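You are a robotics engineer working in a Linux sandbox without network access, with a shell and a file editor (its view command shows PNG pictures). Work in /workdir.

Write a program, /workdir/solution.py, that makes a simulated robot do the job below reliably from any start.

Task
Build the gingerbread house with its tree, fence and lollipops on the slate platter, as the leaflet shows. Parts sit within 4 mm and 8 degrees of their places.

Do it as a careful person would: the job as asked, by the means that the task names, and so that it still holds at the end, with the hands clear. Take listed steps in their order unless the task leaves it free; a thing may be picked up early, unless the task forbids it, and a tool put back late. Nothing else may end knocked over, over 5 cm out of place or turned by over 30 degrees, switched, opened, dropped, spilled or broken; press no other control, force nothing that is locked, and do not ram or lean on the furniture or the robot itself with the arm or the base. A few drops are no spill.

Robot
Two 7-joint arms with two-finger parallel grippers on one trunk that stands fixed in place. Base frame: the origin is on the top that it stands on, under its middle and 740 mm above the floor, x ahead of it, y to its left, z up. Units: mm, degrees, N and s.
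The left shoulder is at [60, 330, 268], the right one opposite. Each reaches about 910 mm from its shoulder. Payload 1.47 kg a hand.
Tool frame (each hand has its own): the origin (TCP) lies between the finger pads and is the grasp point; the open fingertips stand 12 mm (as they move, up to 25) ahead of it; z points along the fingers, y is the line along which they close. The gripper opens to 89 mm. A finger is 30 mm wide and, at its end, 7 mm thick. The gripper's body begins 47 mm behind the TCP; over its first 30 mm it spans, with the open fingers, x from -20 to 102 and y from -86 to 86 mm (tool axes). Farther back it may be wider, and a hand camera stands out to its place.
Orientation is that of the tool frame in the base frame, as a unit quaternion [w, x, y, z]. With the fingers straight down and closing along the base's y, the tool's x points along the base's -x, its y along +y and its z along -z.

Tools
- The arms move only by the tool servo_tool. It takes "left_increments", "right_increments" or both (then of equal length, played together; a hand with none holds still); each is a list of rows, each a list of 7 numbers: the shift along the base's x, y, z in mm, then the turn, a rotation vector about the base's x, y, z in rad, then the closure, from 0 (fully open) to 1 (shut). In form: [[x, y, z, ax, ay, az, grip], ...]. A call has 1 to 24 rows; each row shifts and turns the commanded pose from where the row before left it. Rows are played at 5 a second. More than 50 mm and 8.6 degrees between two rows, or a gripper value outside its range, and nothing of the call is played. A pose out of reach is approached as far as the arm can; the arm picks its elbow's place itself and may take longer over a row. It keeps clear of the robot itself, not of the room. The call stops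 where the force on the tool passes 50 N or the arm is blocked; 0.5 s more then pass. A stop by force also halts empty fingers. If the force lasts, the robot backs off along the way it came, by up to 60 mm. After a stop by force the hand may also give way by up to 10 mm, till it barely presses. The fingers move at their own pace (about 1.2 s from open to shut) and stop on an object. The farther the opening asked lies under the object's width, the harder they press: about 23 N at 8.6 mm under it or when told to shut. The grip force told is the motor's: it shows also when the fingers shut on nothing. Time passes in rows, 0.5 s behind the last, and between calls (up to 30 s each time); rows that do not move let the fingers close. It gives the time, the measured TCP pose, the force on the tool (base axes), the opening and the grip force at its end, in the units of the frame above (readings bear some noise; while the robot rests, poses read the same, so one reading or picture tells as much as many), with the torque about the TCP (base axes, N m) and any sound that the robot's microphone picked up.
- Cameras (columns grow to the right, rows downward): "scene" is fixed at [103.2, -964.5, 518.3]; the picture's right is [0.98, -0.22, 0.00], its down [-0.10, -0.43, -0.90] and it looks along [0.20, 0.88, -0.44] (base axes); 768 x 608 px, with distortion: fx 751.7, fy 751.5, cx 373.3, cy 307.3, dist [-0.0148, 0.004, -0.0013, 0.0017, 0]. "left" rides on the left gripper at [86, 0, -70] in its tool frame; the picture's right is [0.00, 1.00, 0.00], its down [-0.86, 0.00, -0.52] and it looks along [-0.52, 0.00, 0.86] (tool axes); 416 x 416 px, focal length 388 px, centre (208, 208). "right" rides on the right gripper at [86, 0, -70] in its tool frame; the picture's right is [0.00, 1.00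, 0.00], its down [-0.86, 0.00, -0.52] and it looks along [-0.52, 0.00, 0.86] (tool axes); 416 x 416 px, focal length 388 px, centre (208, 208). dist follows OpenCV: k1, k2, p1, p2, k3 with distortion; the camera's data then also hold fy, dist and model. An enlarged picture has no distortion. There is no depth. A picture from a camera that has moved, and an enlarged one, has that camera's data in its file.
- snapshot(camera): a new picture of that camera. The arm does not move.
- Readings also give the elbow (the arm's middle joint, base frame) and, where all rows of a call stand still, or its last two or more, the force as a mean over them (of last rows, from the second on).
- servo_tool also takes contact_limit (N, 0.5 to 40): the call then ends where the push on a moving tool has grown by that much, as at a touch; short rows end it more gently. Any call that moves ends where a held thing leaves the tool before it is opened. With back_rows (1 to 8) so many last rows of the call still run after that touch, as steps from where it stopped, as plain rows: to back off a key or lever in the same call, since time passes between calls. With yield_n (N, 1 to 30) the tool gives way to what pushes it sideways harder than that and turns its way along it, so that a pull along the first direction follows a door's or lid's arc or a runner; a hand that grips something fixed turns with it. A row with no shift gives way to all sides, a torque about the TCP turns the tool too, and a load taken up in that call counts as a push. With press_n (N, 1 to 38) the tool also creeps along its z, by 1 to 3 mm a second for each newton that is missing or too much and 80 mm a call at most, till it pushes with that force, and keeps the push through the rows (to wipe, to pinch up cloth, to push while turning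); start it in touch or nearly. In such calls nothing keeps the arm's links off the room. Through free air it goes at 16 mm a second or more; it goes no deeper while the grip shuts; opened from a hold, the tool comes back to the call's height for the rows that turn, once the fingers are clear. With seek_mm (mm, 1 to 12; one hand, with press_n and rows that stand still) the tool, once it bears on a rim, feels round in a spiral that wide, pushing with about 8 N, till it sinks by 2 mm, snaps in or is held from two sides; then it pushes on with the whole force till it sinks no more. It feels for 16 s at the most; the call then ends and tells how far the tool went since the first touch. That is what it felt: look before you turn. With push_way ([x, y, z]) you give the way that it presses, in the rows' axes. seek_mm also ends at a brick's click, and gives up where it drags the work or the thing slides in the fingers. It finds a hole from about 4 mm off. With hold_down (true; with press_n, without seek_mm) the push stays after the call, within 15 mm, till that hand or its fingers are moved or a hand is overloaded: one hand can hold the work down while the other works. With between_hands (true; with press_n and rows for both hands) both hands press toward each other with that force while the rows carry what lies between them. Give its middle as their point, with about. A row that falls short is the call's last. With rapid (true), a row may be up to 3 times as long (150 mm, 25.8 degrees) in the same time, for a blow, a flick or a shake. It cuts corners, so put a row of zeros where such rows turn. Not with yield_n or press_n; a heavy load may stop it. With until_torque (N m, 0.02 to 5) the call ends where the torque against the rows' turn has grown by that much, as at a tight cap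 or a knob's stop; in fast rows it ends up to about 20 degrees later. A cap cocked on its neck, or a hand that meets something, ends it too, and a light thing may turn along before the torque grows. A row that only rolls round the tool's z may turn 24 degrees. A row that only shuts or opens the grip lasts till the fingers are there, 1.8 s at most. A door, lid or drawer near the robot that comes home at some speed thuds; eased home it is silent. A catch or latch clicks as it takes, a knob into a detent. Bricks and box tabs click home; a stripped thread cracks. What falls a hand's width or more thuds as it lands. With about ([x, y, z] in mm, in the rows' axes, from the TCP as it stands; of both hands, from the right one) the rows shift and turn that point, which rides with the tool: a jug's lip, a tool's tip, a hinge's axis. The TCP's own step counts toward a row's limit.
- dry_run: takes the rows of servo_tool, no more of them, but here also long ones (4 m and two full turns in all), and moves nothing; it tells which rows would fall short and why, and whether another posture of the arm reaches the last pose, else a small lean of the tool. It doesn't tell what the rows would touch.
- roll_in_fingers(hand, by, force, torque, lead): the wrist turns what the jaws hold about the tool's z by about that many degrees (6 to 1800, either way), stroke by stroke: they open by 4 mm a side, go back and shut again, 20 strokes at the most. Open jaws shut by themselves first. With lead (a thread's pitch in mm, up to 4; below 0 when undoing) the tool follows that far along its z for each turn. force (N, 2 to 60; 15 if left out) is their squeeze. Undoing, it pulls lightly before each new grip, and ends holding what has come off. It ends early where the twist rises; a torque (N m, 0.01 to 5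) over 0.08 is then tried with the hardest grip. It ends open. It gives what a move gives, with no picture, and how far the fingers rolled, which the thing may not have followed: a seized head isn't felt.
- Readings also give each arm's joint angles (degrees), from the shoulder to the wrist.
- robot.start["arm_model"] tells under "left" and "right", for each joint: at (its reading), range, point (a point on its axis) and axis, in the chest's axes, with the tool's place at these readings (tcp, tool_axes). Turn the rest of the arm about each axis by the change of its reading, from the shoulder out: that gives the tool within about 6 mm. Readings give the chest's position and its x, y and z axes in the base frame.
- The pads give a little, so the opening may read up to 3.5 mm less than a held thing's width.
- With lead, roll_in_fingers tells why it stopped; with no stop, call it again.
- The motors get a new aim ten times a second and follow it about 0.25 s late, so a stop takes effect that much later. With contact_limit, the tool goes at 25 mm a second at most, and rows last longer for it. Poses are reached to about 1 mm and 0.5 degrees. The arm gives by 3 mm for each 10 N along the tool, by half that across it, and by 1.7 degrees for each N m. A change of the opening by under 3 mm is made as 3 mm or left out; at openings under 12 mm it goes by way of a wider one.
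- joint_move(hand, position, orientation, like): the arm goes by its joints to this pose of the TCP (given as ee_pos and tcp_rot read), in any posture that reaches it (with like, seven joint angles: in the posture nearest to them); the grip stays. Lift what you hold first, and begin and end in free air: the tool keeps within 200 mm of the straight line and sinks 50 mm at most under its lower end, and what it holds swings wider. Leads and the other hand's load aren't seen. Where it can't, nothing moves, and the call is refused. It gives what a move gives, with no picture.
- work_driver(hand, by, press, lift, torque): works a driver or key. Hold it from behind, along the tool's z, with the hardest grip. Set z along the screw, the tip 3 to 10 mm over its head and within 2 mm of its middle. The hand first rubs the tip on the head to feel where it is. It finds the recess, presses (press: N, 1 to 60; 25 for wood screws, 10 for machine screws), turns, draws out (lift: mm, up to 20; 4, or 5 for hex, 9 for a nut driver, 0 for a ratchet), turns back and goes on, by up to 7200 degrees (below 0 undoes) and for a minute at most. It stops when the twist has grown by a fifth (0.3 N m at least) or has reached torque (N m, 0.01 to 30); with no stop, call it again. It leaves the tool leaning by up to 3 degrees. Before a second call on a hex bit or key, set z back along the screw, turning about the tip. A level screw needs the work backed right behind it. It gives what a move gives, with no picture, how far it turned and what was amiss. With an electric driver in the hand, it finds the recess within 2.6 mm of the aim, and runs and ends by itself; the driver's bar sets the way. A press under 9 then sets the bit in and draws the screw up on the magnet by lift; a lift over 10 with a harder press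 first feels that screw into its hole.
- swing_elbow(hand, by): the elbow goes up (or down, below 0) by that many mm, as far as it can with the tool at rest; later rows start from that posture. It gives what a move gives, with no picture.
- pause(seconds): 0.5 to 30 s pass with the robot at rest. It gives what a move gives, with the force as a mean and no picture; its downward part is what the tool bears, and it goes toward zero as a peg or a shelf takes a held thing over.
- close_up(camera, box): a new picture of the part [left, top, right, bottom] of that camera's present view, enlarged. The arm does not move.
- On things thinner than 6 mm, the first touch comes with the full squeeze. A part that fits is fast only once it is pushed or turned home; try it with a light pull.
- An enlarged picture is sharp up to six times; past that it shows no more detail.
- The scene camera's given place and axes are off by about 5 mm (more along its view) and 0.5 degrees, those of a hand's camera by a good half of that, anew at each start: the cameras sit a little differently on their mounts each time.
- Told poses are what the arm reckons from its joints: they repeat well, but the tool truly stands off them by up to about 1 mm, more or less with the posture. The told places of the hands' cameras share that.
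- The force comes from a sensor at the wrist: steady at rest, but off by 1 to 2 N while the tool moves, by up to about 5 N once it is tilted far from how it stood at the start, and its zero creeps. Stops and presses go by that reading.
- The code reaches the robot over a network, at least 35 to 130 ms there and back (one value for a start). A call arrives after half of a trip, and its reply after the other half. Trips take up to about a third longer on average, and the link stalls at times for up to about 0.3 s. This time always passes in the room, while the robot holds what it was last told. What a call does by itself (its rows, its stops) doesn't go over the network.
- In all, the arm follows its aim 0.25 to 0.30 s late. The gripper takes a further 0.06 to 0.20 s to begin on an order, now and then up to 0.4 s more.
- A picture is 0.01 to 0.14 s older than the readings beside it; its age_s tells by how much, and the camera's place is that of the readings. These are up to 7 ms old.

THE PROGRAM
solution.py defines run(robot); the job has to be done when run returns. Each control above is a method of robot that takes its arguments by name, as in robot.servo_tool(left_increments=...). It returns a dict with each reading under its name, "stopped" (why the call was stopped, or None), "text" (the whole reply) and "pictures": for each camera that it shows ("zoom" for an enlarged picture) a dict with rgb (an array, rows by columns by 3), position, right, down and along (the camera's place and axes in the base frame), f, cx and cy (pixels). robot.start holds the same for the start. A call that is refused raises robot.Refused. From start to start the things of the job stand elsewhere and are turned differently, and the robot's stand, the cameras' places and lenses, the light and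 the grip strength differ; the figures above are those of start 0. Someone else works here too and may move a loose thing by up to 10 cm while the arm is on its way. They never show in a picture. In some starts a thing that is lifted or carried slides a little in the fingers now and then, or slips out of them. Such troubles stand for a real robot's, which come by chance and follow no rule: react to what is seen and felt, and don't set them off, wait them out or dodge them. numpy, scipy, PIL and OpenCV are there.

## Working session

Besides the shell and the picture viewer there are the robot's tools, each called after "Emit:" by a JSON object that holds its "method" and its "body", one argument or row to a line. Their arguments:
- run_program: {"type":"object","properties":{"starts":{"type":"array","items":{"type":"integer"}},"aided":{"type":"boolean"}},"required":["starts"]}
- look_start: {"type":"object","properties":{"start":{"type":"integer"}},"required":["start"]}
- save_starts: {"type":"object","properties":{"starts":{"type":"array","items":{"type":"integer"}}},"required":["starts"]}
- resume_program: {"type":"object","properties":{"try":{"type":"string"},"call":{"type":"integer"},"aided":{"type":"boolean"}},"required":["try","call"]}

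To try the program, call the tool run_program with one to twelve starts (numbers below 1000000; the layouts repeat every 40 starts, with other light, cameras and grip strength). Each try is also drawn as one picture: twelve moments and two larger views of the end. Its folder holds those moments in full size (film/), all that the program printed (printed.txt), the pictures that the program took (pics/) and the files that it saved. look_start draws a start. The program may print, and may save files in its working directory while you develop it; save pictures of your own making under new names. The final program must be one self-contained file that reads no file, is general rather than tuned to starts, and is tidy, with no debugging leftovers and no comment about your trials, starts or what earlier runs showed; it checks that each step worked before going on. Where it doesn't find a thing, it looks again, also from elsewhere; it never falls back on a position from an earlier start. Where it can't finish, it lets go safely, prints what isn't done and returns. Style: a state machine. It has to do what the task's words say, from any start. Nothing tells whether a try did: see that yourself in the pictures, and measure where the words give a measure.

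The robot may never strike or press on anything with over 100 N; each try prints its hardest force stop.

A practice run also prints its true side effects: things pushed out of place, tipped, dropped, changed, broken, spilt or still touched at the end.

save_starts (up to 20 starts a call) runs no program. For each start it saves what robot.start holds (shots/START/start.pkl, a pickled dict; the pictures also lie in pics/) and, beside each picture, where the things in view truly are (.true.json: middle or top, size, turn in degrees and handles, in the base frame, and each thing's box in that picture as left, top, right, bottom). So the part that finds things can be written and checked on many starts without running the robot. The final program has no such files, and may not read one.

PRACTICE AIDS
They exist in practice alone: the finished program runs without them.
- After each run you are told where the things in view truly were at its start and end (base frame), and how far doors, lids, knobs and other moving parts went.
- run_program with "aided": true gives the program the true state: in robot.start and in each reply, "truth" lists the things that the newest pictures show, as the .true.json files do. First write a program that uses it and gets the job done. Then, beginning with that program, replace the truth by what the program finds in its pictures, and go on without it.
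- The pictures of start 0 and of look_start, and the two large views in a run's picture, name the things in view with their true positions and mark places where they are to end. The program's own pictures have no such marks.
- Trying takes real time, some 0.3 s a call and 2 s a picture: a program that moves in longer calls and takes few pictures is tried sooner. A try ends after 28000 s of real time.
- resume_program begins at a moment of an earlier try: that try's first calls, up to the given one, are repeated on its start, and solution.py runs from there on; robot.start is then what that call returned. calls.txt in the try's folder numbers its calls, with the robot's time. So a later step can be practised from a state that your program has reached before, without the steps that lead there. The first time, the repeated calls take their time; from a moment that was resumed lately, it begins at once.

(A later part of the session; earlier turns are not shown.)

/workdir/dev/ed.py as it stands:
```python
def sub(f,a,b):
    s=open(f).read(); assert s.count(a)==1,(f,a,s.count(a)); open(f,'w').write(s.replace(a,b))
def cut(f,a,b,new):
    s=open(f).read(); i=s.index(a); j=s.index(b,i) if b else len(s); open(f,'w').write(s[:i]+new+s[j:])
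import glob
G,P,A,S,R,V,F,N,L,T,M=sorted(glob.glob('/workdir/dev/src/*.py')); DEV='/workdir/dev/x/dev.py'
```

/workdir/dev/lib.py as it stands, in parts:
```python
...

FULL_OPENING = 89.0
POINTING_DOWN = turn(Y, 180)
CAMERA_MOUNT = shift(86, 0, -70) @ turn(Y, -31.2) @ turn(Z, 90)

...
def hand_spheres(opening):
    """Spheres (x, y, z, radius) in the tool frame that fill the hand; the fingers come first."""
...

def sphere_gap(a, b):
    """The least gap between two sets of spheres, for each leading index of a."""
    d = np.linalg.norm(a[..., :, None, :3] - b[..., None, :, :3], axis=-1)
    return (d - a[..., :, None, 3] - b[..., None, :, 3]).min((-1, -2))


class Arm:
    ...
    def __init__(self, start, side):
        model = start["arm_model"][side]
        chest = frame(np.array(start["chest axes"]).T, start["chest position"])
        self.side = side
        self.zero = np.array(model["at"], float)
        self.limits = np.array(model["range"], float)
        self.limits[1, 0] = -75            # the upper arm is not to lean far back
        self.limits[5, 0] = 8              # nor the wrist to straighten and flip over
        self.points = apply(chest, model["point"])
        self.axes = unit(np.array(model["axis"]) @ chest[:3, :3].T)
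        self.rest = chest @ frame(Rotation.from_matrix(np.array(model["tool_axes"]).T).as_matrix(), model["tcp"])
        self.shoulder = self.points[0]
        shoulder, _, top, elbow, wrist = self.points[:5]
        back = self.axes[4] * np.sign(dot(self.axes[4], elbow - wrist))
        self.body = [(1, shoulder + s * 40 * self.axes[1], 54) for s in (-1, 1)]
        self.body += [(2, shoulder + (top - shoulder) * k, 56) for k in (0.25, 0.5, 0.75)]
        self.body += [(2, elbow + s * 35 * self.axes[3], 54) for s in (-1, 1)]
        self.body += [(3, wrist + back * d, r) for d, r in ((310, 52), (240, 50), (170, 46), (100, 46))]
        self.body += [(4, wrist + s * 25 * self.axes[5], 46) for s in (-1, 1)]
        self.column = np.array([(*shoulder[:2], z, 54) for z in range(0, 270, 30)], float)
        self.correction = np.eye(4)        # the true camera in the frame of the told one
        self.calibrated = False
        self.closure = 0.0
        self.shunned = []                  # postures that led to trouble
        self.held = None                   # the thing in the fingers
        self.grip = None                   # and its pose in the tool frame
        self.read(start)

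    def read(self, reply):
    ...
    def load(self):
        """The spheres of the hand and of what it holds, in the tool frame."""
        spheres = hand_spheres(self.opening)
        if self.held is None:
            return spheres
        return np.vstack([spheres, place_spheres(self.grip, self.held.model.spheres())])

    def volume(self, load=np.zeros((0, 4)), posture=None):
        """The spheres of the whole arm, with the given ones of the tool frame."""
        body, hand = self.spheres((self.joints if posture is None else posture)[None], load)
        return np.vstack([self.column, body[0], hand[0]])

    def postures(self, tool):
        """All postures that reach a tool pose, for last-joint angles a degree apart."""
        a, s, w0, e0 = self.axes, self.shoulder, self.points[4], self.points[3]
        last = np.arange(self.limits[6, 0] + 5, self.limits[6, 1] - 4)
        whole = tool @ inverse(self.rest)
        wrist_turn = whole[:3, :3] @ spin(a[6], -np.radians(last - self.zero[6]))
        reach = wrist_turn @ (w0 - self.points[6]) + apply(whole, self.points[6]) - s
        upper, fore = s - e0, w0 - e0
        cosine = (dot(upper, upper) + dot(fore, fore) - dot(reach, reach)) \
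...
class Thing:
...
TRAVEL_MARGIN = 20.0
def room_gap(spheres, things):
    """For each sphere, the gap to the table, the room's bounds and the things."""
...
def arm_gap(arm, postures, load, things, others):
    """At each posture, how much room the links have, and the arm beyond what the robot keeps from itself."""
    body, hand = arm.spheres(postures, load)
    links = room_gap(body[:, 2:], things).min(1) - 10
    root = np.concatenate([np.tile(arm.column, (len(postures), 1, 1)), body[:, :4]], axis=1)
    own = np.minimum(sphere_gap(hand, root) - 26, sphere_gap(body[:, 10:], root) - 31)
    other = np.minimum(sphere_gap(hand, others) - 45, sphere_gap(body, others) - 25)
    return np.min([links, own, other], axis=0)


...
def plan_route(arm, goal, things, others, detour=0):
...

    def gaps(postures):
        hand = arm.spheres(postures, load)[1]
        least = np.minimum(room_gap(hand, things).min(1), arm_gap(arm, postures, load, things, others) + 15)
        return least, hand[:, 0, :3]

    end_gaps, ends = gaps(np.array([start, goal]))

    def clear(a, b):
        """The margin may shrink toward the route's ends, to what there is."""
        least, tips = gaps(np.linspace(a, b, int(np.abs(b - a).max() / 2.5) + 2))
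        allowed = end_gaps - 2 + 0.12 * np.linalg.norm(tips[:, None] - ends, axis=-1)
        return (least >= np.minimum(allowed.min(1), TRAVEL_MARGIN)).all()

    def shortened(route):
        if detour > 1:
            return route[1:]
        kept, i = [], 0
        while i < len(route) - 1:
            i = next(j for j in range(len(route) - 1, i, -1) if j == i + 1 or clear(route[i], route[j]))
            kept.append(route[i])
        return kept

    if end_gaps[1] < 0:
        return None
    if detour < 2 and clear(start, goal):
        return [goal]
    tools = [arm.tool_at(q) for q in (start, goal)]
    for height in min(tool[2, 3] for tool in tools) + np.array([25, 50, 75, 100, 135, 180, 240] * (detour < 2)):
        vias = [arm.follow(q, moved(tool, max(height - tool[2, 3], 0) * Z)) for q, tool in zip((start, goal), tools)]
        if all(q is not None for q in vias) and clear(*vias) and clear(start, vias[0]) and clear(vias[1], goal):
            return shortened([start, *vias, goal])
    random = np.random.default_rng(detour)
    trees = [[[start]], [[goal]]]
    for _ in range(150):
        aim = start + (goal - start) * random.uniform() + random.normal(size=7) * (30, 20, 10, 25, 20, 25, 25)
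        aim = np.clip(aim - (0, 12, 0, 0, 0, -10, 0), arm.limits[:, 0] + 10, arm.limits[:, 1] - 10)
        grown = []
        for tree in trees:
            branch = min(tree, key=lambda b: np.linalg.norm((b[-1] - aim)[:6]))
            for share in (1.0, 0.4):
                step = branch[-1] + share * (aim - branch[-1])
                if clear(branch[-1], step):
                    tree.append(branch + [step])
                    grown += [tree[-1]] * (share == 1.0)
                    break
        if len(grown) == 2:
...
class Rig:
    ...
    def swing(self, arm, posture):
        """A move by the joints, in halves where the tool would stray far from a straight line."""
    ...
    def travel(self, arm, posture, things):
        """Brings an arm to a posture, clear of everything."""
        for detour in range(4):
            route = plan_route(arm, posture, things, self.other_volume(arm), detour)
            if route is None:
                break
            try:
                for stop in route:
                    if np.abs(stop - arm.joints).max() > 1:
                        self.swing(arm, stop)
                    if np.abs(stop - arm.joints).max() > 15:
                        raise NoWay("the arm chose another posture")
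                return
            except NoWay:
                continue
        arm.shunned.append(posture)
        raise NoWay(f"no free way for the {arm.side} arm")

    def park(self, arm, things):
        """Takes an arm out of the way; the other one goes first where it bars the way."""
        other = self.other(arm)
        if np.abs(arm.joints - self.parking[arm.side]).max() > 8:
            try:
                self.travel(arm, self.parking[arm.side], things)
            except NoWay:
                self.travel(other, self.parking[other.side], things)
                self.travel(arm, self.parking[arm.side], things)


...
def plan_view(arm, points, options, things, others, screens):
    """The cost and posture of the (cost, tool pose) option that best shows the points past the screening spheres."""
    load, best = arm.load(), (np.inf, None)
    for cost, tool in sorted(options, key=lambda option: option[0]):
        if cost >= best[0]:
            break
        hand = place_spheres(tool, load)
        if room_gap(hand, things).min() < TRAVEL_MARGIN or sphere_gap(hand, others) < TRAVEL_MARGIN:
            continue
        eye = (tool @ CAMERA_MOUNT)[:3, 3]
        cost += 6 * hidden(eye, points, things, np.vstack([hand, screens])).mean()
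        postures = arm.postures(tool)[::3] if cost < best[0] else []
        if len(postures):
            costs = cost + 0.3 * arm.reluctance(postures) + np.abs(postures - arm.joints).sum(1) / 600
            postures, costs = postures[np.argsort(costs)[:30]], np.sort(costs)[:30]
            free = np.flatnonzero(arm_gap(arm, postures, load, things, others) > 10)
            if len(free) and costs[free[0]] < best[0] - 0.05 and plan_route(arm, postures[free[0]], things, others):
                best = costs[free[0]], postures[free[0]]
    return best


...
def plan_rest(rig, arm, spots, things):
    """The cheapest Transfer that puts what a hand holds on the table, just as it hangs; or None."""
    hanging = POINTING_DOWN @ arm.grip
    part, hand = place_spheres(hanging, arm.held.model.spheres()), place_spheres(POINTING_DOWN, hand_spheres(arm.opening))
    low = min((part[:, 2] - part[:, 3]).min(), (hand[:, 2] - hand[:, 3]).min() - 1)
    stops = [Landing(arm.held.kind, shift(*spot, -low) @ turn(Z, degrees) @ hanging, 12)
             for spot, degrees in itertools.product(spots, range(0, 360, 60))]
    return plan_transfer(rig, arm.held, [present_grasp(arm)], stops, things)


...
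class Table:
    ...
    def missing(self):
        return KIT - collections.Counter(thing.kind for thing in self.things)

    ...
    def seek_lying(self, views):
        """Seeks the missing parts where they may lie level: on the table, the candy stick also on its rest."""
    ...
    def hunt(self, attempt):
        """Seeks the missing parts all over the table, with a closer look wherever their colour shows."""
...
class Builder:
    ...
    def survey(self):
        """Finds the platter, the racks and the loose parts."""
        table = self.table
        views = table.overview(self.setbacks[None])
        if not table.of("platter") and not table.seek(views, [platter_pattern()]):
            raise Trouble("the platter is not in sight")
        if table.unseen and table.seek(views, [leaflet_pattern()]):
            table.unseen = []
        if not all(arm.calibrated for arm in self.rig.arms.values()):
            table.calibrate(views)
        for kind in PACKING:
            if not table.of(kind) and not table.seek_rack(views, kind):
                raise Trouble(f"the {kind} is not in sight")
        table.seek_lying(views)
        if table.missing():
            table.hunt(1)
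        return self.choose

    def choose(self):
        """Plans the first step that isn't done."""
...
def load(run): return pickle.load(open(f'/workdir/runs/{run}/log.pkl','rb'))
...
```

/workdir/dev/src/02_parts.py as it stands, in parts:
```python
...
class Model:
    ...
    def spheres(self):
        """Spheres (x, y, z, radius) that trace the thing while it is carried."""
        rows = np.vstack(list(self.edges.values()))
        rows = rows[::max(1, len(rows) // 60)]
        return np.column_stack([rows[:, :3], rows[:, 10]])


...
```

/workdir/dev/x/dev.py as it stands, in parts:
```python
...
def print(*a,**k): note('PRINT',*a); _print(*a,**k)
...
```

```bash
cd /workdir/dev; cat > e1.py <<'E'
from ed import *
sub(S,"sphere_gap(body, others) - 25)","sphere_gap(body, others) - 45)")
cut(S,"    def gaps(postures):","    def shortened(route):",'''    def gaps(postures):
        """The room from the things, from the robot itself and from the floor that the hand is to stay over."""
        hand = arm.spheres(postures, load)[1]
        rooms = [room_gap(hand, things).min(1), arm_gap(arm, postures, load, things, others) + 15,
                 TRAVEL_MARGIN + 0.3 * (lowest(hand) - arm.floor)]
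        return np.column_stack(rooms), hand[:, 0, :3]

    end_gaps, ends = gaps(np.array([start, goal]))

    def clear(a, b):
        """The margins may shrink toward the route's ends, to what there is."""
        least, tips = gaps(np.linspace(a, b, int(np.abs(b - a).max() / 2.5) + 2))
        allowed = end_gaps - 2 + 0.12 * np.linalg.norm(tips[:, None] - ends, axis=-1)[..., None]
        return (least >= np.minimum(allowed.min(1), TRAVEL_MARGIN)).all()

''')
sub(S,"    if end_gaps[1] < 0:","    if end_gaps[1, :2].min() < 0:")
sub(S,"""arm.limits[:, 0] + 10, arm.limits[:, 1] - 10)
""","""arm.limits[:, 0] + 10, arm.limits[:, 1] - 10)
        aim[3] = max(aim[3], 45)
""")
sub(A,'''def sphere_gap(a, b):''','''def lowest(spheres):
    return (spheres[..., 2] - spheres[..., 3]).min(-1)


def sphere_gap(a, b):''')
sub(A,'''        self.closure = 0.0
''','''        self.closure = 0.0
        self.floor = TALLEST_THING + 20    # the hand travels over this height, where it can
''')
sub(A,'''FULL_OPENING = 89.0
''','''FULL_OPENING = 89.0
TALLEST_THING, TALLEST_CLUTTER = 110.0, 46.0
''')
sub(A,'''    def postures(self, tool):''','''    def astray(self, posture):
        """How far any part of the arm is from where it would be in a posture."""
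        now, then = (self.volume(hand_spheres(FULL_OPENING), q) for q in (self.joints, posture))
        return np.linalg.norm(now - then, axis=1).max()

    def postures(self, tool):''')
sub(R,'''                    if np.abs(stop - arm.joints).max() > 1:
                        self.swing(arm, stop)
                    if np.abs(stop - arm.joints).max() > 15:
''','''                    if arm.astray(stop) > 4:
                        self.swing(arm, stop)
                    if arm.astray(stop) > 45:
''')
sub(R,"if np.abs(arm.joints - self.parking[arm.side]).max() > 8:","if arm.astray(self.parking[arm.side]) > 45:")
sub(V,"        if room_gap(hand, things).min() < TRAVEL_MARGIN or sphere_gap(hand, others) < TRAVEL_MARGIN:",
"        if min(room_gap(hand, things).min(), sphere_gap(hand, others), lowest(hand) - arm.floor + 32) < TRAVEL_MARGIN:")
sub(L,"low = min((part[:, 2] - part[:, 3]).min(), (hand[:, 2] - hand[:, 3]).min() - 1)","low = min(lowest(part), lowest(hand) - 1)")
sub(M,'''        table.seek_lying(views)
        if table.missing():
            table.hunt(1)
''','''        table.seek_lying(views)
        if table.missing():
            table.hunt(1)
        for arm in self.rig.arms.values():
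            arm.floor = TALLEST_CLUTTER + 20
''')
E
python3 e1.py; cat src/02_parts.py | sed -n 1,247p
```

```text
# ----------------------------------------------------------------------------- solids
# A solid gives distance(points), negative inside, and its edges. An edge sample is a row of
# centre, tangent, mean normal, cosine of the normals' spread and the radius it is rounded by.


def edge(centre, tangent, normal, spread, radius):
    return [*centre, *unit(tangent), *unit(normal), np.cos(np.radians(spread)), radius]


def along_line(a, b, step):
    count = max(1, int(round(np.linalg.norm(b - a) / step)))
    return [a + (b - a) * (i + 0.5) / count for i in range(count)]


class Block:
    """A box with rounded edges; a ball or a rod where the rounding takes up its size."""

    def __init__(self, centre, size, radius=0.0, colour=None):
        self.centre, self.radius, self.colour = np.array(centre, float), radius, colour
        self.core = np.maximum(np.array(size) / 2 - radius, 0)
        self.bounds = [self.centre - self.core - radius, self.centre + self.core + radius]

    def distance(self, points):
        d = np.abs(points - self.centre) - self.core
        return np.linalg.norm(np.maximum(d, 0), axis=-1) + np.minimum(d.max(-1), 0) - self.radius

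    def edges(self):
        rows = []
        for i in np.flatnonzero(self.core > 0.5):
            t, u, v = np.roll(np.eye(3), -i, axis=0)
            for su, sv in itertools.product((-1, 1), repeat=2):
                middle = self.centre + self.core * (su * u + sv * v)
                for c in along_line(middle - self.core * t, middle + self.core * t, 2.5):
                    rows.append(edge(c, t, su * u + sv * v, 45, self.radius))
        if not self.core.any():
            for t in np.random.default_rng(0).normal(size=(30, 3)):
                rows.append(edge(self.centre, t, Z, 180, self.radius))
        return rows


class Turned:
    """A solid of revolution about z, given by (height, radius) pairs from below."""

    def __init__(self, profile, colour=None, place=np.eye(4)):
        self.heights, self.radii = np.array(profile, float).T
        self.colour, self.place = colour, place
        sides = (-self.radii.max(), self.radii.max())
        self.bounds = apply(place, list(itertools.product(sides, sides, self.heights)))

    def distance(self, points):
        p = apply(inverse(self.place), points)
        across = np.hypot(p[..., 0], p[..., 1]) - np.interp(p[..., 2], self.heights, self.radii)
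        up = np.maximum(self.heights[0] - p[..., 2], p[..., 2] - self.heights[-1])
        inside = np.minimum(np.maximum(across, up), 0)
        return np.hypot(np.maximum(across, 0), np.maximum(up, 0)) + inside

    def edges(self):
        rows = []
        turning = self.place[:3, :3]
        for c in along_line(self.heights[0] * Z, self.heights[-1] * Z, 2.0):
            radius = np.interp(c[2], self.heights, self.radii)
            rows.append(edge(apply(self.place, c), turning @ Z, Z, 180, radius))
        slopes = [-90, *np.degrees(np.arctan2(-np.diff(self.radii), np.diff(self.heights))), 90]
        for height, radius, below, above in zip(self.heights, self.radii, slopes, slopes[1:]):
            slope = np.radians(below + above) / 2
            for out in map(heading, range(0, 360, 40 if radius < 4 else 20)):
                rows.append(edge(apply(self.place, radius * out + height * Z), turning @ np.cross(Z, out),
                                 turning @ (out * np.cos(slope) + Z * np.sin(slope)), (above - below) / 2, 0))
        return rows


class Biscuit:
    """A flat shape in the x-z plane, given by the half of its outline on the +x side."""

    HALF_THICKNESS, BEVEL, CELL, BORDER = 3.0, 0.7, 0.25, 12.0
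    colour = "biscuit"

    def __init__(self, half):
        self.outline = np.array(half + [(-x, z) for x, z in half[::-1] if x > 0], float)
        self.bounds = [(x, y, z) for x, z in self.outline for y in (-self.HALF_THICKNESS, self.HALF_THICKNESS)]
        self.low = self.outline.min(0) - self.BORDER
        self.high = self.outline.max(0) + self.BORDER
        columns, rows = np.round((self.high - self.low) / self.CELL).astype(int) + 1
        inside = np.zeros((rows, columns), np.uint8)
        cv2.fillPoly(inside, [np.round((self.outline - self.low) / self.CELL).astype(np.int32)], 1)
        self.field = self.CELL * (cv2.distanceTransform(1 - inside, cv2.DIST_L2, 5)
                                  - cv2.distanceTransform(inside, cv2.DIST_L2, 5))

    def flat_distance(self, xz):
        near = np.clip(xz, self.low, self.high)
        cell = ((near - self.low) / self.CELL + 0.5).astype(int)
        beyond = xz - near
        return self.field[cell[..., 1], cell[..., 0]] + np.hypot(beyond[..., 0], beyond[..., 1])

    def distance(self, points):
        flat = self.flat_distance(points[..., ::2])
        off = np.abs(points[..., 1]) - self.HALF_THICKNESS
        inside = np.minimum(np.maximum(flat, off), 0)
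        return np.hypot(np.maximum(flat, 0), np.maximum(off, 0)) + inside

    def edges(self):
        corners = np.insert(self.outline, 1, 0, axis=1)
        ways = unit(np.roll(corners, -1, axis=0) - corners)
        outs = np.cross(Y, ways)
        depth = self.HALF_THICKNESS - self.BEVEL
        rows = []
        for i, (a, t, out) in enumerate(zip(corners, ways, outs)):
            for c in along_line(a, corners[(i + 1) % len(corners)], 2.5):
                for side in (-Y, Y):
                    rows.append(edge(c - self.BEVEL * out + depth * side, t, out + side, 45, self.BEVEL))
            if dot(ways[i - 1], out) > 0.1:
                middle, spread = unit(out + outs[i - 1]), angle_between(out, outs[i - 1]) / 2
                c = a - middle * self.BEVEL / np.cos(np.radians(min(spread, 60)))
                rows += [edge(c + y * Y, Y, middle, spread, self.BEVEL) for y in (-1.5, 0, 1.5)]
        return rows


class Model:
    """The solids of one thing in its own frame."""

    def __init__(self, *solids):
        self.solids = solids
        bounds = np.vstack([solid.bounds for solid in solids])
        self.low, self.high = bounds.min(0), bounds.max(0)
        self.edges = {}
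        for solid in solids:
            if solid.colour:
                self.edges[solid.colour] = np.array([*self.edges.get(solid.colour, []), *solid.edges()])

    def distance(self, points):
        return np.min([solid.distance(points) for solid in self.solids], axis=0)

    def filling(self, colour, count):
        """Points spread through the solids of one colour."""
        points = np.random.default_rng(0).uniform(self.low, self.high, (12 * count, 3))
        inside = np.min([solid.distance(points) for solid in self.solids if solid.colour == colour], axis=0) < 0
        return points[inside][:count]

    def spheres(self):
        """Spheres (x, y, z, radius) that trace the thing while it is carried."""
        rows = np.vstack(list(self.edges.values()))
        rows = rows[::max(1, len(rows) // 60)]
        return np.column_stack([rows[:, :3], rows[:, 10]])


# ----------------------------------------------------------------------------- the things

SLATE_TOP = 12.0
RACK_FLOOR = 8.0
RACK_PITCH = 38.0
ROOF_PITCH = 35.0
BALL_RADIUS = 9.5
STEM_LENGTH = 42.5
HOUSE = np.array([18.0, 45.0, SLATE_TOP])
TREE = np.array([35.0, -78.4, SLATE_TOP])
FENCE = np.array([-52.1, -75.2, SLATE_TOP])
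MOUNDS = [np.array([-64.0, y, SLATE_TOP]) for y in (85.0, 5.0)]
MOUND_HEIGHT = 12.0


def icing():
    """The piped beads: a channel and two end stops for each biscuit that stands on the slate."""
    def bead(at, dx, dy, size_x, size_y):
        return Block(at + (dx, dy, 3.2), (size_x, size_y, 6.9), 3.0, "icing")

    beads = []
    for s in (-1, 1):
        for wall in (HOUSE + 36 * Y, HOUSE - 36 * Y):
            beads += [bead(wall, 0, 6.7 * s, 54.5, 6.9), bead(wall, 54.0 * s, 0, 6.9, 14.3)]
        beads += [bead(FENCE, 6.7 * s, 0, 6.9, 60.4), bead(FENCE, 0, 39.0 * s, 14.3, 6.9)]
        beads += [bead(TREE, 6.7 * s, y, 6.9, 16.1) for y in (-16, 16)]
        beads.append(bead(TREE, 0, 32.0 * s, 14.3, 6.9))
    return beads


def rack(channels, *others):
    rails = [Block((RACK_PITCH * (1.5 - i) + 7 * s, 0, 12.5), (6, 114, 9)) for i in range(channels) for s in (-1, 1)]
    return Model(Block((0, 0, RACK_FLOOR / 2), (145, 124, RACK_FLOOR), 0.5, "wood"), *rails, *others)


GABLE = [(30.6, 0), (32.4, 4), (32.4, 29), (39.6, 29), (39.6, 4), (41.4, 0), (50, 0), (50, 37),
         (51.3, 42), (59.2, 53.3), (54.2, 56.9), (49.9, 52.3), (0, 87)]
BRANCHES = [(28, 0), (28, 8), (18, 24), (22.5, 24), (13, 43), (16.7, 43)]
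STRIPES = [-50, *np.linspace(-44.55, 44.55, 12), 50]
GUMDROP = Turned([(3, 8), (13, 7.8), (18, 4.5)], "gumdrop", turn(X, -90))

MODELS = {
    "platter": Model(Block((0, 0, SLATE_TOP / 2), (170.6, 250.6, SLATE_TOP), 1.5, "slate"), *icing(),
                     *[Turned([(0, 11.2), (7, 10.5), (MOUND_HEIGHT, 7.5)], "icing", shift(*m)) for m in MOUNDS]),
    "wall rack": rack(4),
    "garden rack": rack(3, Block((-57, 0, 15.5), (20, 72, 15))),
    "stick rest": Model(Block((0, 0, 3), (80, 26, 6)), *[Block((x, 0, 6), (10, 26, 12)) for x in (-30, 30)]),
    "wall": Model(Biscuit([(50, 0), (50, 56), (41.4, 56), (39.6, 52), (39.6, 27), (32.4, 27), (32.4, 52),
                           (30.6, 56)])),
    "door gable": Model(Biscuit([(6, 36.5), (11, 28.4), (11, 0)] + GABLE)),
    "back gable": Model(Biscuit(GABLE)),
    "forked tree": Model(Biscuit(BRANCHES + [(9.4, 58), (5.5, 58), (3.7, 54), (3.7, 29)])),
    "pointed tree": Model(Biscuit([(3.7, 31), (3.7, 4), (5.5, 0)] + BRANCHES + [(1.6, 74)])),
    "fence": Model(Biscuit([(35, 0), (35, 28), (28, 35), (21, 28), (14, 35), (7, 28), (0, 35)])),
    "roof": Model(Biscuit([(54, -29.5), (54, 29.5)]), GUMDROP),
    "candy stick": Model(*[Turned([(a, 6), (b, 6)], colour)
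                           for a, b, colour in zip(STRIPES, STRIPES[1:], itertools.cycle(("white", "candy")))]),
    "lollipop": Model(Block((0, 0, 0), [2 * BALL_RADIUS] * 3, BALL_RADIUS, "candy"),
                      Turned([(-STEM_LENGTH, 1.0), (2 - STEM_LENGTH, 2.25), (-BALL_RADIUS, 2.25)], "white")),
    "leaflet": Model(Block((0, 0, 163), (2, 420, 326), 0.0, "paper")),
    "trunk": Model(Turned([(0, 48), (85, 48)]), Block((-28, 0, 97), (196, 52, 28)),
                   Turned([(0, 20), (900, 20)], None, shift(-10, 0, 105) @ turn(Y, -17))),
    "arm foot": Model(Turned([(0, 64), (12, 64)])),
    "finger": Model(Block((0, 3.6, -23), (31, 8, 47)), Block((0, 9, -36), (20, 10, 48))),
}


def roof_place(side):
    """The roof panel on the left (1) or right (-1) slope, its eave near the gables' hooks."""
    return shift(*(HOUSE + 87 * Z)) @ turn(X, -side * ROOF_PITCH) @ shift(0, side * 31.0, 3) @ turn(X, 90)


ACROSS = turn(Z, 90)

# How the kit is packed: the biscuits of each rack, channel by channel.
PACKING = {"wall rack": ["back gable", "door gable", "wall", "wall"],
           "garden rack": ["pointed tree", "forked tree", "fence"]}
CHANNELS = [shift(RACK_PITCH * (1.5 - i), 0, RACK_FLOOR) @ ACROSS for i in range(4)]


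class Step:
    """A step of the leaflet: a kind of part, its pose on the platter and the height it is let down from."""

    def __init__(self, name, kind, pose, height):
        self.name, self.kind, self.pose, self.height = name, kind, pose, height


STEPS = [
    Step("right wall", "wall", shift(*(HOUSE - 36 * Y)), 13),
    Step("left wall", "wall", shift(*(HOUSE + 36 * Y)), 13),
    Step("back gable", "back gable", shift(*(HOUSE + 36 * X)) @ ACROSS, 63),
    Step("door gable", "door gable", shift(*(HOUSE - 36 * X)) @ ACROSS, 63),
    Step("left roof", "roof", roof_place(1), 14),
    Step("right roof", "roof", roof_place(-1), 14),
    Step("candy stick", "candy stick", shift(*(HOUSE + 94.5 * Z)) @ turn(Y, 90), 14),
    Step("forked tree", "forked tree", shift(*TREE) @ ACROSS, 13),
    Step("pointed tree", "pointed tree", shift(*TREE), 65),
    Step("fence", "fence", shift(*FENCE) @ ACROSS, 13),
    Step("left lollipop", "lollipop", shift(*(MOUNDS[0] + STEM_LENGTH * Z)), 19),
    Step("right lollipop", "lollipop", shift(*(MOUNDS[1] + STEM_LENGTH * Z)), 19),
]
KIT = collections.Counter(step.kind for step in STEPS)
```

```bash
cd /workdir/dev; sed -n 120,246p src/08_find.py; cat x/exp7.py; cat t12.py
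```

```text
    """The pose of a part that lies on the table."""
    if kind == "candy stick":
        return shift(z=6) @ turn(Y, 90)
    if kind == "lollipop":
        return shift(z=BALL_RADIUS) @ turn(Y, 80)
    return shift(z=Biscuit.HALF_THICKNESS) @ FLAT


def lying_pattern(kind, support=0.0):
    """A part as it lies on a level support of this height."""
    members = [(kind, shift(z=support) @ lying(kind))]
    if kind == "roof":
        return Pattern(members, "gumdrop", (0, 0, support + 14), circle=180)
    if kind == "candy stick":
        return Pattern(members, "candy", (8, 0, support + 10), 2.5)
    if kind == "lollipop":
        return Pattern(members, "candy", (0, 0, support + BALL_RADIUS), 2.5, doubt=Doubt((8, 8, 0.5), (4, 4, 10)))
    return Pattern(members, "biscuit", (15, -12, support + 6))



# ----------------------------------------------------------------------------- finding fallen parts


class Stains:
    """Where the views show a part's colour that no known thing accounts for."""

    CELL = 4

    def __init__(self, views, kind, known):
        self.views, self.maps = views, []
        self.colour = "biscuit" if "biscuit" in MODELS[kind].edges else "candy"
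        alike = [thing for thing in known if thing.kind in KIT or thing.kind == "leaflet"]
        cells = PICTURE_SIZE // self.CELL
        pixels = (np.mgrid[:cells, :cells].T.reshape(-1, 2) + 0.5) * self.CELL - 0.5
        for view in views:
            rays = apply(view.pose, 800 * np.insert((pixels - view.centre) / view.f, 2, 1, axis=1))
            taken = hidden(view.pose[:3, 3], rays, alike + view.fingers, view.robot).reshape(cells, cells)
            taken = cv2.dilate(taken.astype(np.uint8), np.ones((3, 3)))
            taken = cv2.resize(taken, (PICTURE_SIZE, PICTURE_SIZE), interpolation=cv2.INTER_NEAREST)
            stained = boundary(self.colour, view.shades, view.table)
            stained = cv2.morphologyEx(stained.astype(np.float32), cv2.MORPH_CLOSE, np.ones((3, 3)))
            self.maps.append(cv2.GaussianBlur(np.where(taken, 0.3 * stained - 0.3, 2 * stained - 1), (0, 0), 1.0))

    def votes(self, points):
        """For each point, the mean over the views that frame it: from 1, stained, to -1, surely not."""
        total, count = np.zeros((2, *points.shape[:-1]), np.float32)
        for view, stains in zip(self.views, self.maps):
            pixels = view.project(points)
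            column, row = np.moveaxis(np.clip(pixels + 0.5, 0, PICTURE_SIZE - 1).astype(int), -1, 0)
            framed = view.frames(pixels)
            total += framed * stains[row, column]
            count += framed
        return total / (count + 0.3)

    def seeds(self, region, height):
        """The points of a region, up to a height, where the part may be."""
        grid = np.mgrid[(*(slice(low, high, 5.0) for low, high in zip(*region)), slice(4, height, 5.0))]
        points = grid.reshape(3, -1).T
        return points[self.votes(points) > 0.3]


def breed_poses(stains, model, seeds, count):
    """Distinct poses, evolved from random ones at the seeds, in which a model best fills the stains."""
    random = np.random.default_rng(0)
    body = model.filling(stains.colour, 48)
    middle = body.mean(0)

    def merit(turns, centres):
        points = (body - middle) @ turns.transpose(0, 2, 1) + centres[:, None]
        return stains.votes(points).mean(1) + 0.1 * np.minimum(points[..., 2].min(1), 0)

    size = 16000
    tilts = Rotation.from_rotvec(random.normal(size=(size, 3)) * random.choice([0.1, 0.4, 1.5], (size, 1)))
    turns = spin(Z, random.uniform(0, 2 * np.pi, size)) @ tilts.as_matrix() @ spin(X, random.choice([-1, 1], size) * np.pi / 2)
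    centres = random.choice(seeds, size) - dot(turns, random.choice(body - middle, size)[:, None]) / 2
    merits = merit(turns, centres)
    for scale, kept in zip(np.geomspace(1, 0.12, 18), np.geomspace(400, 60, 18).astype(int)):
        best = np.argsort(-merits)[:kept]
        steps = scale * random.normal(size=(2, 10, kept, 3)) * np.minimum(np.arange(10), 1)[:, None, None]
        turns = Rotation.from_rotvec(0.2 * steps[0].reshape(-1, 3)).as_matrix() @ np.tile(turns[best], (10, 1, 1))
        centres = (centres[best] + 5 * steps[1]).reshape(-1, 3)
        merits = merit(turns, centres)
        winners = merits.reshape(10, kept).argmax(0) * kept + np.arange(kept)
        turns, centres, merits = turns[winners], centres[winners], merits[winners]
    poses = []
    for i in np.argsort(-merits):
        pose = frame(turns[i], centres[i] - turns[i] @ middle)
        cloud = apply(pose, body)
        if len(poses) < count and all(model.distance(apply(inverse(other), cloud)).max() > 4 for other in poses):
            poses.append(pose)
    return poses


def lay_flat(views, part, known):
    """Where a part seems to lie on the bare table, fits it as lying exactly so."""
    if "biscuit" not in part.model.edges:
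        part.pose = z_along(part.pose[:3, 2], part.pose[:3, 3])
    elif part.pose[2, 1] < 0 and part.kind != "roof":
        part.pose = part.pose @ turn(Z, 180)
    flat = lying(part.kind)
    flat = shift(*part.pose[:2, 3]) @ turn(Z, bearing(part.pose[:3, 2]) - bearing(flat[:3, 2])) @ flat
    distance, angle = gap(flat, part.pose)
    if distance < 3.5 and angle < 4.5:
        part.pose = flat
        Fit(views, {part: RESTING}, known, 3.0)


def find_fallen(views, kind, known, region):
    """A part in whatever pose it came to rest in within a region, or None."""
    stains = Stains(views, kind, known)
    seeds = stains.seeds(region, 130)
    if not len(seeds):
        return None
    best, most = None, GOOD_MATCH
    for pose in breed_poses(stains, MODELS[kind], seeds, 8):
        part = Thing(kind, pose)
        if kind == "lollipop":
            ways = unit(np.random.default_rng(0).normal(size=(3000, 3)))
            aim_stem(views, part, ways[pose[2, 3] + STEM_LENGTH * ways[:, 2] > -4], known)
        for reach in (6.0, 3.0):
            fit = Fit(views, {part: Doubt(4, 6, centre=part.middle)}, known, reach)
        if fit.match[part] > most and fit.seen[part] > 60:
            best, most = part, fit.match[part]
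    if best is not None:
        lay_flat(views, best, known)
    return best
RESUME=('025_start4',128)
def experiment(B):
    rig,table=B.rig,B.table; arm=rig.holder; part=arm.held; other=rig.other(arm)
    arm.closure=1-17.1/89
    grasp=Grasp(inverse(arm.grip),19)
    landing=Landing('lollipop',B.goal(B.step),19,table.platter)
    B.plan=Transfer(0,arm,part,grasp,landing,None,None); B.watching=True
    x=unit(np.cross(arm.tool[:3,1],Z)); y=np.cross(Z,x); home=arm.tool.copy()
    tilt=lambda:[t['tilt'] for t in truth('lolli') if t['centre'][2]>20]
    lean=lambda:np.degrees([dot(part.pose[:3,2],x),dot(part.pose[:3,2],y)])
    for ox,oy in [(0,0),(0,0),(1,0),(-1,0),(0,1),(0,-1),(2,0),(-2,0),(0,2),(0,-2),(0,0),(0,0)]:
        want=unit(Z+np.radians(ox)*x+np.radians(oy)*y); out=[]
        for k in range(4):
            try: B.measure(trust=6)
            except Trouble as e: out.append('unsure'); break
            out.append('%s%s'%(lean(),tilt()))
            if angle_between(part.pose[:3,2],want)<0.6 or k==3: break
            tip=apply(part.pose,-STEM_LENGTH*Z); s=part.pose[:3,2]
            move=shift(*tip)@turn(np.cross(s,want),angle_between(s,want))@shift(*-tip)
            rig.move(arm,[move@arm.tool],1.0)
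        part.ride(table.platter); arm.held=None; rig.jaws(arm,27); rig.rest(3)
        views=[table.picture(arm),table.picture(other,part.middle,50)]; fit=table.refit(views,part,{table.platter:NUDGED})
        _print((ox,oy),*out,'-> true',tilt(),'seen',lean(),'m%.2f'%fit.match[part])
        note('RESULT',(ox,oy),*out,'-> true',tilt(),'seen',lean())
        s=part.pose[:3,2]; ball=part.pose[:3,3]; tip=apply(part.pose,-STEM_LENGTH*Z)
        base=moved(home,ball-apply(home,inverse(grasp.tool)[:3,3]))
        rig.move(arm,[shift(*ball)@turn(np.cross(Z,s),angle_between(s,Z))@shift(*-ball)@base],2)
        rig.jaws(arm,17.1); arm.hold(part)
from lib import *
data=pickle.load(open('stems.pkl','rb')); ph=np.arange(-30,30.1,0.5)
at=lambda p,o:p[:,:,int(round((o+5)*4))]
def old(p):
    return np.minimum(*[boundary('white',shades(at(p,s*1.25)),shades(at(p,s*3.25))) for s in(-1,1)])-0.15
def gen(i,o,lo,hi,mix,base):
    def f(p):
        e=[]
        for s in(-1,1):
            a,b=np.array(shades(at(p,s*i))),np.array(shades(at(p,s*o)))
            e.append(ramp(np.sqrt(((a-b)**2*np.array([1,4,4])[:,None,None]).sum(0)),lo,hi))
        l,r,y=shades(at(p,0)); plain=ramp(np.abs(r)+np.abs(y),1.0,0.7)*ramp(l,3.0,3.5)
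        return plain*(mix*np.minimum(*e)+(1-mix)*(e[0]+e[1])/2)-base
    return f
def test(name,f,verbose=False):
    E=[];M=[]
    for d in data:
        if d['tilt']>2 or d['clear'][60].sum()<8: continue
        s=(f(d['prof'])*d['clear']).sum(1); k=s.argmax(); E.append(ph[k]); M.append(s[k]-max(s[np.abs(ph-ph[k])>8].max(),0))
        if verbose and (abs(ph[k])>3 or M[-1]<2): print('   ',d['name'],d['tilt'],'%.1f'%d['tphi'],ph[k],'%.1f'%M[-1],d['clear'][60].sum())
    E=np.abs(E);M=np.array(M)
    print(name,len(E),'median %.1f p90 %.1f >4: %d  margin med %.1f  <3.5: %d  wrong-margins %s'%(np.median(E),np.percentile(E,90),(E>4).sum(),np.median(M),(M<3.5).sum(),M[E>4].round(1)))
if __name__=='__main__':
  test('old',old)
  for i,o in((1.5,3),(1.75,2.75),(1.25,3.25)):
    for lo,hi in((0.05,0.3),(0.1,0.5)):
        for mix in(1,0.6): test((i,o,lo,hi,mix),gen(i,o,lo,hi,mix,0.15))
```

```bash
cd /workdir/dev; python3 - <<'E'
from lib import *
D=load('026_start4')
for l in D['log'][:3]:
    for t in l['truth']:
        if 'lolli' in t['name'] or 'platter' in t['name']: print(t)
print(open('/workdir/runs/026_start4/notes.txt').read().count('\n'))
E
grep RESULT ../runs/026_start4/notes.txt | cut -c1-230; cat t10.py; cat t11.py
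```

```text
{'name': 'slate platter', 'centre': [370.0, -110.0, 12.0], 'size': [250.0, 170.0, 24.0], 'yaw': -90.0, 'tilt': 0, 'foot_top_z': [0.0, 24.0]}
{'name': 'orange lollipop', 'centre': [306.0, -25.0, 38.0], 'size': [19.0, 19.0, 52.0], 'yaw': 20.0, 'tilt': 0, 'foot_top_z': [12.0, 65.0]}
{'name': 'orange lollipop', 'centre': [474.0, -234.0, 6.0], 'size': [19.0, 19.0, 52.0], 'yaw': -127.0, 'tilt': 80, 'foot_top_z': [-9.0, 22.0]}
{'name': 'slate platter', 'centre': [370.0, -110.0, 12.0], 'size': [250.0, 170.0, 24.0], 'yaw': -90.0, 'tilt': 0, 'foot_top_z': [0.0, 24.0]}
{'name': 'orange lollipop', 'centre': [306.0, -25.0, 38.0], 'size': [19.0, 19.0, 52.0], 'yaw': 20.0, 'tilt': 0, 'foot_top_z': [12.0, 65.0]}
{'name': 'orange lollipop', 'centre': [474.0, -234.0, 6.0], 'size': [19.0, 19.0, 52.0], 'yaw': -127.0, 'tilt': 80, 'foot_top_z': [-9.0, 22.0]}
{'name': 'slate platter', 'centre': [370.0, -110.0, 12.0], 'size': [250.0, 170.0, 24.0], 'yaw': -90.0, 'tilt': 0, 'foot_top_z': [0.0, 24.0]}
{'name': 'orange lollipop', 'centre': [304.0, -25.0, 38.0], 'size': [19.0, 19.0, 52.0], 'yaw': 21.0, 'tilt': 5, 'foot_top_z': [11.0, 65.0]}
{'name': 'orange lollipop', 'centre': [474.0, -234.0, 6.0], 'size': [19.0, 19.0, 52.0], 'yaw': -127.0, 'tilt': 80, 'foot_top_z': [-9.0, 22.0]}
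128
  25  865 RESULT (0, 0) [-1.5 -3.5][0] [5.5 0.6][5] [-3.1 -1.3][7] [ 2.2 -0.2][6] -> true [10] seen [1.8 3.7]
  42  886 RESULT (0, 0) [0.2 3.5][9] [-0.2  0.4][6] -> true [10] seen [-0.2  3.5]
  69  919 RESULT (1, 0) [0.5 3.7][10] [3.5 1.2][7] [-2.8 -2. ][7] [0.9 2. ][8] -> true [9] seen [2.  1.4]
  96  951 RESULT (-1, 0) [4.5 2.3][8] [-4.9 -1.5][10] [-0.2 -0. ][8] [ 0.  -0.1][8] -> true [10] seen [ 0.9 -0.8]
 113  972 RESULT (0, 1) [ 1.4 -1. ][9] [0.1 1. ][12] -> true [10] seen [ 1.5 -0.8]
 137 1023 RESULT (0, -1) [ 4.9 -0.4][10] unsure -> true [10] seen [ 1.7 -3.2]
 154 1043 RESULT (2, 0) [ 1.7 -3.2][10] [ 1.8 -0.3][13] -> true [10] seen [ 2.9 -1.3]
 171 1064 RESULT (-2, 0) [ 2.9 -1.2][9] [-1.7  0.4][14] -> true [10] seen [ 0.8 -2. ]
 206 1112 RESULT (0, 2) [ 0.8 -2. ][10] [0.1 3.5][13] [-0.6  3.6][12] [-0.3  2. ][10] -> true [10] seen [-0.3  1.3]
 223 1131 RESULT (0, -2) [-0.3  1.3][9] [ 0.1 -1.7][7] -> true [9] seen [-1.5 -2.6]
 240 1152 RESULT (0, 0) [-1.5 -2.6][9] [-0.2 -0.1][8] -> true [10] seen [-1.7  1.6]
 257 1173 RESULT (0, 0) [-1.6  1.6][10] [-0.2  0. ][8] -> true [9] seen [-0.8 -0.3]
from lib import *
MODELS['ball']=Model(Block((0,0,0),[19]*3,9.5,'candy'))
MODELS['mound']=Model(Turned([(0,11.2),(7,10.5),(12,7.5)],'icing'))
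D=load('026_start4'); rig=mkrig(D)
def views(ii):
    for s,a in rig.arms.items(): a.correction=D['log'][ii[0]]['corr'][s]
    return [mkview(D,i,rig) for i in ii]
ims=[]
for i in range(0,len(D['log'])-1,2):
    l=D['log'][i]; T=[Thing(k,p) for k,p,s in l['things']]
    P=[t for t in T if t.kind=='platter'][0]; L=[t for t in T if t.kind=='lollipop' and t.pose[2,3]>30][0]
    tt=[t['tilt'] for t in l['truth'] if 'lolli' in t['name'] and t['centre'][2]>20]
    V=views([i,i+1]); out=[]
    for vs in (V,V[:1]):
        b=Thing('ball',shift(*L.pose[:2,3],54.5)); p0=P.pose
        for reach in(6,2): f=Fit(vs,{P:NUDGED,b:Doubt((3,3,2 if len(vs)>1 else .2),0.01)},[t for t in T if t is not L],reach)
        o=apply(inverse(P.pose),b.pose[:3,3])-MOUNDS[0]
        out.append('%s r%.1f m%.2f P%.2f'%(o,np.hypot(*o[:2]),f.match[b],f.match[P])); P.pose=p0
    print(i,'held' if l['held']['right'][0] is not None else 'free',tt,*out)
from lib import *
MODELS['ball']=Model(Block((0,0,0),[19]*3,9.5,'candy'))
data=[]
for run in ['025_start1','025_start4','019_start0','019_start3','019_start4','019_start10']:
  D=load(run); rig=mkrig(D); seen=set(); done=set()
  for n,F in enumerate(D['fits']):
    if F['state'] not in('align','insert') or len(F['things'])<2 or F['things'][1][0]!='lollipop' or tuple(F['views']) in seen: continue
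    seen.add(tuple(F['views']))
    T=[Thing(k,p) for k,p in F['things']]; T[0].pose,T[1].pose=F['before']
    l=D['log'][F['views'][0]]
    for s,a in rig.arms.items(): a.correction=l['corr'][s]
    V=[mkview(D,i,rig) for i in F['views']]; arm=V[0].arm; tool=l['tools'][arm.side]
    L=T[1]; b=Thing('ball',shift(*L.pose[:3,3])); rest=[t for t in T if t is not L]
    f=best_fit(V,{T[0]:NUDGED,b:Doubt((3,1,4),0.01,tool[:3,:3])},rest,b,[b.pose])
    if not l['truth']: continue
    tr=min([t for t in l['truth'] if 'lolli' in t['name']],key=lambda t:np.linalg.norm(t['centre']-L.middle))
    for v in V[1:]:
        if v.i in done: continue
        done.add(v.i)
        ball=b.pose[:3,3]; eye=v.pose[:3,3]; side=unit(np.cross(Z,eye-ball))
        ph=np.radians(np.arange(-30,30.1,0.5)); ways=-Z*np.cos(ph)[:,None]+side*np.sin(ph)[:,None]
        stems=ball+ways[:,None]*np.arange(11.5,41.5)[:,None]
        across=unit(np.cross(ways,eye-ball))[:,None]; offs=np.arange(-5,5.01,0.25)
        prof=np.stack([v.colours(stems+o*across) for o in offs],2)
        clear=~hidden(eye,stems.reshape(-1,3),rest+v.fingers,np.vstack([v.robot,(*ball,9.5)])).reshape(len(ways),-1)*v.frames(v.project(stems))
        tphi=np.degrees(np.arcsin(np.clip(dot(np.array(tr['centre'])-ball,side)/16.5,-1,1)))
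        data.append(dict(name='%s %d %s'%(run[-8:],v.i,F['state']),prof=prof,clear=clear,tilt=tr['tilt'],tphi=tphi,m=f.match[b]))
pickle.dump(data,open('stems.pkl','wb')); print(len(data),sum(d['tilt']<=2 for d in data))
```

```bash
cd /workdir/dev; python3 - <<'E'
from lib import *
D=load('026_start4'); last=None; k=0
np.set_printoptions(precision=2,suppress=True,linewidth=200)
for i,(n,a,r) in enumerate(D['calls']):
    if isinstance(r,str) or 'right_ee_pos' not in r: continue
    p=np.array(r['right_ee_pos'])
    if last is not None and (n=='servo_tool' and 'right_increments' in a or n=='pause' and np.abs(p-last).max()>0.05):
        inc=np.array(a['right_increments']).sum(0)[:3] if n=='servo_tool' else np.zeros(3)
        k+=1
        if k<60: print(i,n,inc,p-last,'err',p-last-inc,r['right_contact_force'])
    last=p
E
```

```text
4 servo_tool [-3.03 -0.39 -0.4 ] [-3.4 -0.2 -1. ] err [-0.37  0.19 -0.6 ] [0.8, 0.1, 0.7]
5 pause [0. 0. 0.] [-0.1  0.2  0.1] err [-0.1  0.2  0.1] [0.6, 0.0, 0.6]
9 servo_tool [ 2.67 -3.63  2.05] [ 2.5 -4.4  1.3] err [-0.17 -0.77 -0.75] [0.5, 0.3, 0.6]
10 pause [0. 0. 0.] [0.  0.2 0. ] err [0.  0.2 0. ] [0.4, 0.2, 0.6]
14 servo_tool [-2.18  1.6  -0.95] [-2.1  1.9 -0.7] err [0.08 0.3  0.25] [0.7, -0.1, 0.3]
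15 pause [0. 0. 0.] [ 0.  -0.2  0.1] err [ 0.  -0.2  0.1] [0.7, -0.1, 0.2]
19 servo_tool [0. 0. 0.] [ 0.   0.  -0.1] err [ 0.   0.  -0.1] [0.8, -0.1, 0.3]
25 servo_tool [-2.27 -1.92  2.63] [-2.8 -0.9  3.4] err [-0.53  1.02  0.77] [0.0, 0.1, 0.3]
26 servo_tool [0. 0. 0.] [ 1.4 -0.7 -0.2] err [ 1.4 -0.7 -0.2] [0.3, 0.1, 0.3]
27 pause [0. 0. 0.] [-0.1  0.   0. ] err [-0.1  0.   0. ] [0.2, 0.1, 0.2]
31 servo_tool [2.67 1.39 0.14] [1.9 0.8 0.1] err [-0.77 -0.59 -0.04] [-0.2, -0.1, 0.9]
34 pause [0. 0. 0.] [0.  0.1 0. ] err [0.  0.1 0. ] [-0.1, -0.1, 0.7]
36 servo_tool [0. 0. 0.] [ 0.1  0.  -0.1] err [ 0.1  0.  -0.1] [0.5, 0.2, 0.3]
37 pause [0. 0. 0.] [-0.1  0.   0. ] err [-0.1  0.   0. ] [0.4, 0.3, 0.3]
42 servo_tool [-2.16 -2.42  0.27] [-2.1 -1.9 -0.5] err [ 0.06  0.52 -0.77] [0.5, -0.1, 0.6]
43 servo_tool [0. 0. 0.] [ 0.  -0.2 -0.2] err [ 0.  -0.2 -0.2] [0.4, 0.2, 0.4]
48 servo_tool [ 2.53  1.93 -0.06] [2.1 2.1 0.3] err [-0.43  0.17  0.36] [0.0, -0.1, 0.6]
49 pause [0. 0. 0.] [ 0.  -0.3  0. ] err [ 0.  -0.3  0. ] [0.2, 0.0, 0.7]
53 servo_tool [ 1.99 -1.36  0.92] [ 2.5 -1.8  0.7] err [ 0.51 -0.44 -0.22] [0.5, 0.0, 0.8]
54 pause [0. 0. 0.] [-0.2  0.   0. ] err [-0.2  0.   0. ] [0.5, 0.0, 0.7]
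58 servo_tool [-3.11  1.91 -1.16] [-3.4  1.8 -0.9] err [-0.29 -0.11  0.26] [0.3, 0.4, 0.2]
59 pause [0. 0. 0.] [0.  0.1 0.1] err [0.  0.1 0.1] [0.2, 0.2, 0.3]
63 servo_tool [0. 0. 0.] [ 0.   0.  -0.1] err [ 0.   0.  -0.1] [0.4, 0.5, 0.3]
64 pause [0. 0. 0.] [0.  0.  0.1] err [0.  0.  0.1] [0.3, 0.4, 0.3]
69 servo_tool [-0.72 -0.64  0.14] [-0.2  0.1 -0.1] err [ 0.52  0.74 -0.24] [0.4, 0.4, 0.5]
70 servo_tool [0. 0. 0.] [ 0.   0.  -0.1] err [ 0.   0.  -0.1] [0.2, 0.3, 0.6]
71 pause [0. 0. 0.] [0.1 0.  0. ] err [0.1 0.  0. ] [0.4, 0.3, 0.6]
75 servo_tool [ 4.03 -3.13  2.04] [ 4.1 -3.6  2.3] err [ 0.07 -0.47  0.26] [0.1, 0.0, 0.5]
80 servo_tool [-2.75  2.18 -1.14] [-3.2  2.1 -0.8] err [-0.45 -0.08  0.34] [0.1, 0.0, 0.0]
81 pause [0. 0. 0.] [ 0.  -0.1 -0.1] err [ 0.  -0.1 -0.1] [0.1, -0.1, 0.1]
85 servo_tool [ 0.32 -0.62  0.28] [ 0.  -0.1  0.1] err [-0.32  0.52 -0.18] [0.4, -0.2, 0.3]
90 servo_tool [0. 0. 0.] [0. 0. 0.] err [0. 0. 0.] [0.4, -0.2, 0.4]
96 servo_tool [-0.01 -0.99 -0.37] [ 0.2 -1.1 -0.7] err [ 0.21 -0.11 -0.33] [0.3, -0.2, 0.5]
97 servo_tool [0. 0. 0.] [ 0.3  0.1 -0.1] err [ 0.3  0.1 -0.1] [0.4, -0.3, 0.5]
98 pause [0. 0. 0.] [ 0.  -0.1  0. ] err [ 0.  -0.1  0. ] [0.3, -0.2, 0.6]
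102 servo_tool [-0.88 -1.91  0.46] [-1.1 -1.7  0. ] err [-0.22  0.21 -0.46] [0.7, 0.7, 0.3]
103 pause [0. 0. 0.] [ 0.  -0.1  0.1] err [ 0.  -0.1  0.1] [0.7, 0.4, 0.5]
105 pause [0. 0. 0.] [0.  0.  0.1] err [0.  0.  0.1] [0.6, 0.3, 0.8]
107 servo_tool [0. 0. 0.] [-0.1 -0.1 -0.1] err [-0.1 -0.1 -0.1] [0.2, -0.5, 0.3]
108 pause [0. 0. 0.] [0.1 0.1 0. ] err [0.1 0.1 0. ] [0.1, -0.5, 0.3]
113 servo_tool [ 0.6   2.03 -0.5 ] [ 0.8  1.4 -0.2] err [ 0.2  -0.63  0.3 ] [0.5, -0.1, 0.2]
114 servo_tool [0. 0. 0.] [0.  0.3 0. ] err [0.  0.3 0. ] [0.6, 0.2, 0.2]
115 pause [0. 0. 0.] [ 0.  -0.1  0. ] err [ 0.  -0.1  0. ] [0.7, 0.3, 0.1]
119 servo_tool [ 2.61 -3.49  1.72] [ 2.3 -3.2  1.8] err [-0.31  0.29  0.08] [0.5, 1.2, 0.2]
120 pause [0. 0. 0.] [0.1 0.1 0. ] err [0.1 0.1 0. ] [-0.7, 0.5, 0.5]
122 pause [0. 0. 0.] [0.1 0.  0. ] err [0.1 0.  0. ] [-0.7, 0.5, 0.6]
126 pause [0. 0. 0.] [ 0.  -0.1  0. ] err [ 0.  -0.1  0. ] [-0.2, 0.7, 0.4]
131 servo_tool [0. 0. 0.] [ 0.  -0.1 -0.1] err [ 0.  -0.1 -0.1] [0.0, 0.4, 0.1]
132 pause [0. 0. 0.] [0.1 0.1 0.1] err [0.1 0.1 0.1] [0.0, 0.5, 0.2]
137 servo_tool [ 0.24  2.62 -2.9 ] [-0.2  3.2 -2.7] err [-0.44  0.58  0.2 ] [0.4, 0.2, 0.0]
138 servo_tool [0. 0. 0.] [ 0.1 -0.1 -0.1] err [ 0.1 -0.1 -0.1] [0.4, 0.2, 0.1]
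143 servo_tool [-2.37 -1.07 -0.09] [-2.2 -1.6 -0.1] err [ 0.17 -0.53 -0.01] [1.3, 1.8, 0.3]
144 pause [0. 0. 0.] [0.  0.  0.1] err [0.  0.  0.1] [1.2, 1.4, 0.7]
146 pause [0. 0. 0.] [0.  0.  0.1] err [0.  0.  0.1] [1.1, 1.2, 1.1]
148 servo_tool [0. 0. 0.] [-0.1 -0.5 -0.3] err [-0.1 -0.5 -0.3] [0.4, 0.0, 0.2]
154 servo_tool [0.43 2.   3.59] [1.  2.5 3.8] err [0.57 0.5  0.21] [0.2, 0.2, 0.0]
155 servo_tool [0. 0. 0.] [ 0.   0.1 -0.1] err [ 0.   0.1 -0.1] [0.1, -0.1, 0.0]
156 pause [0. 0. 0.] [ 0.  -0.1  0. ] err [ 0.  -0.1  0. ] [0.1, -0.1, 0.1]
160 servo_tool [ 1.21 -4.2   1.58] [ 0.5 -3.3  0.9] err [-0.71  0.9  -0.68] [0.5, 2.1, 0.1]
```

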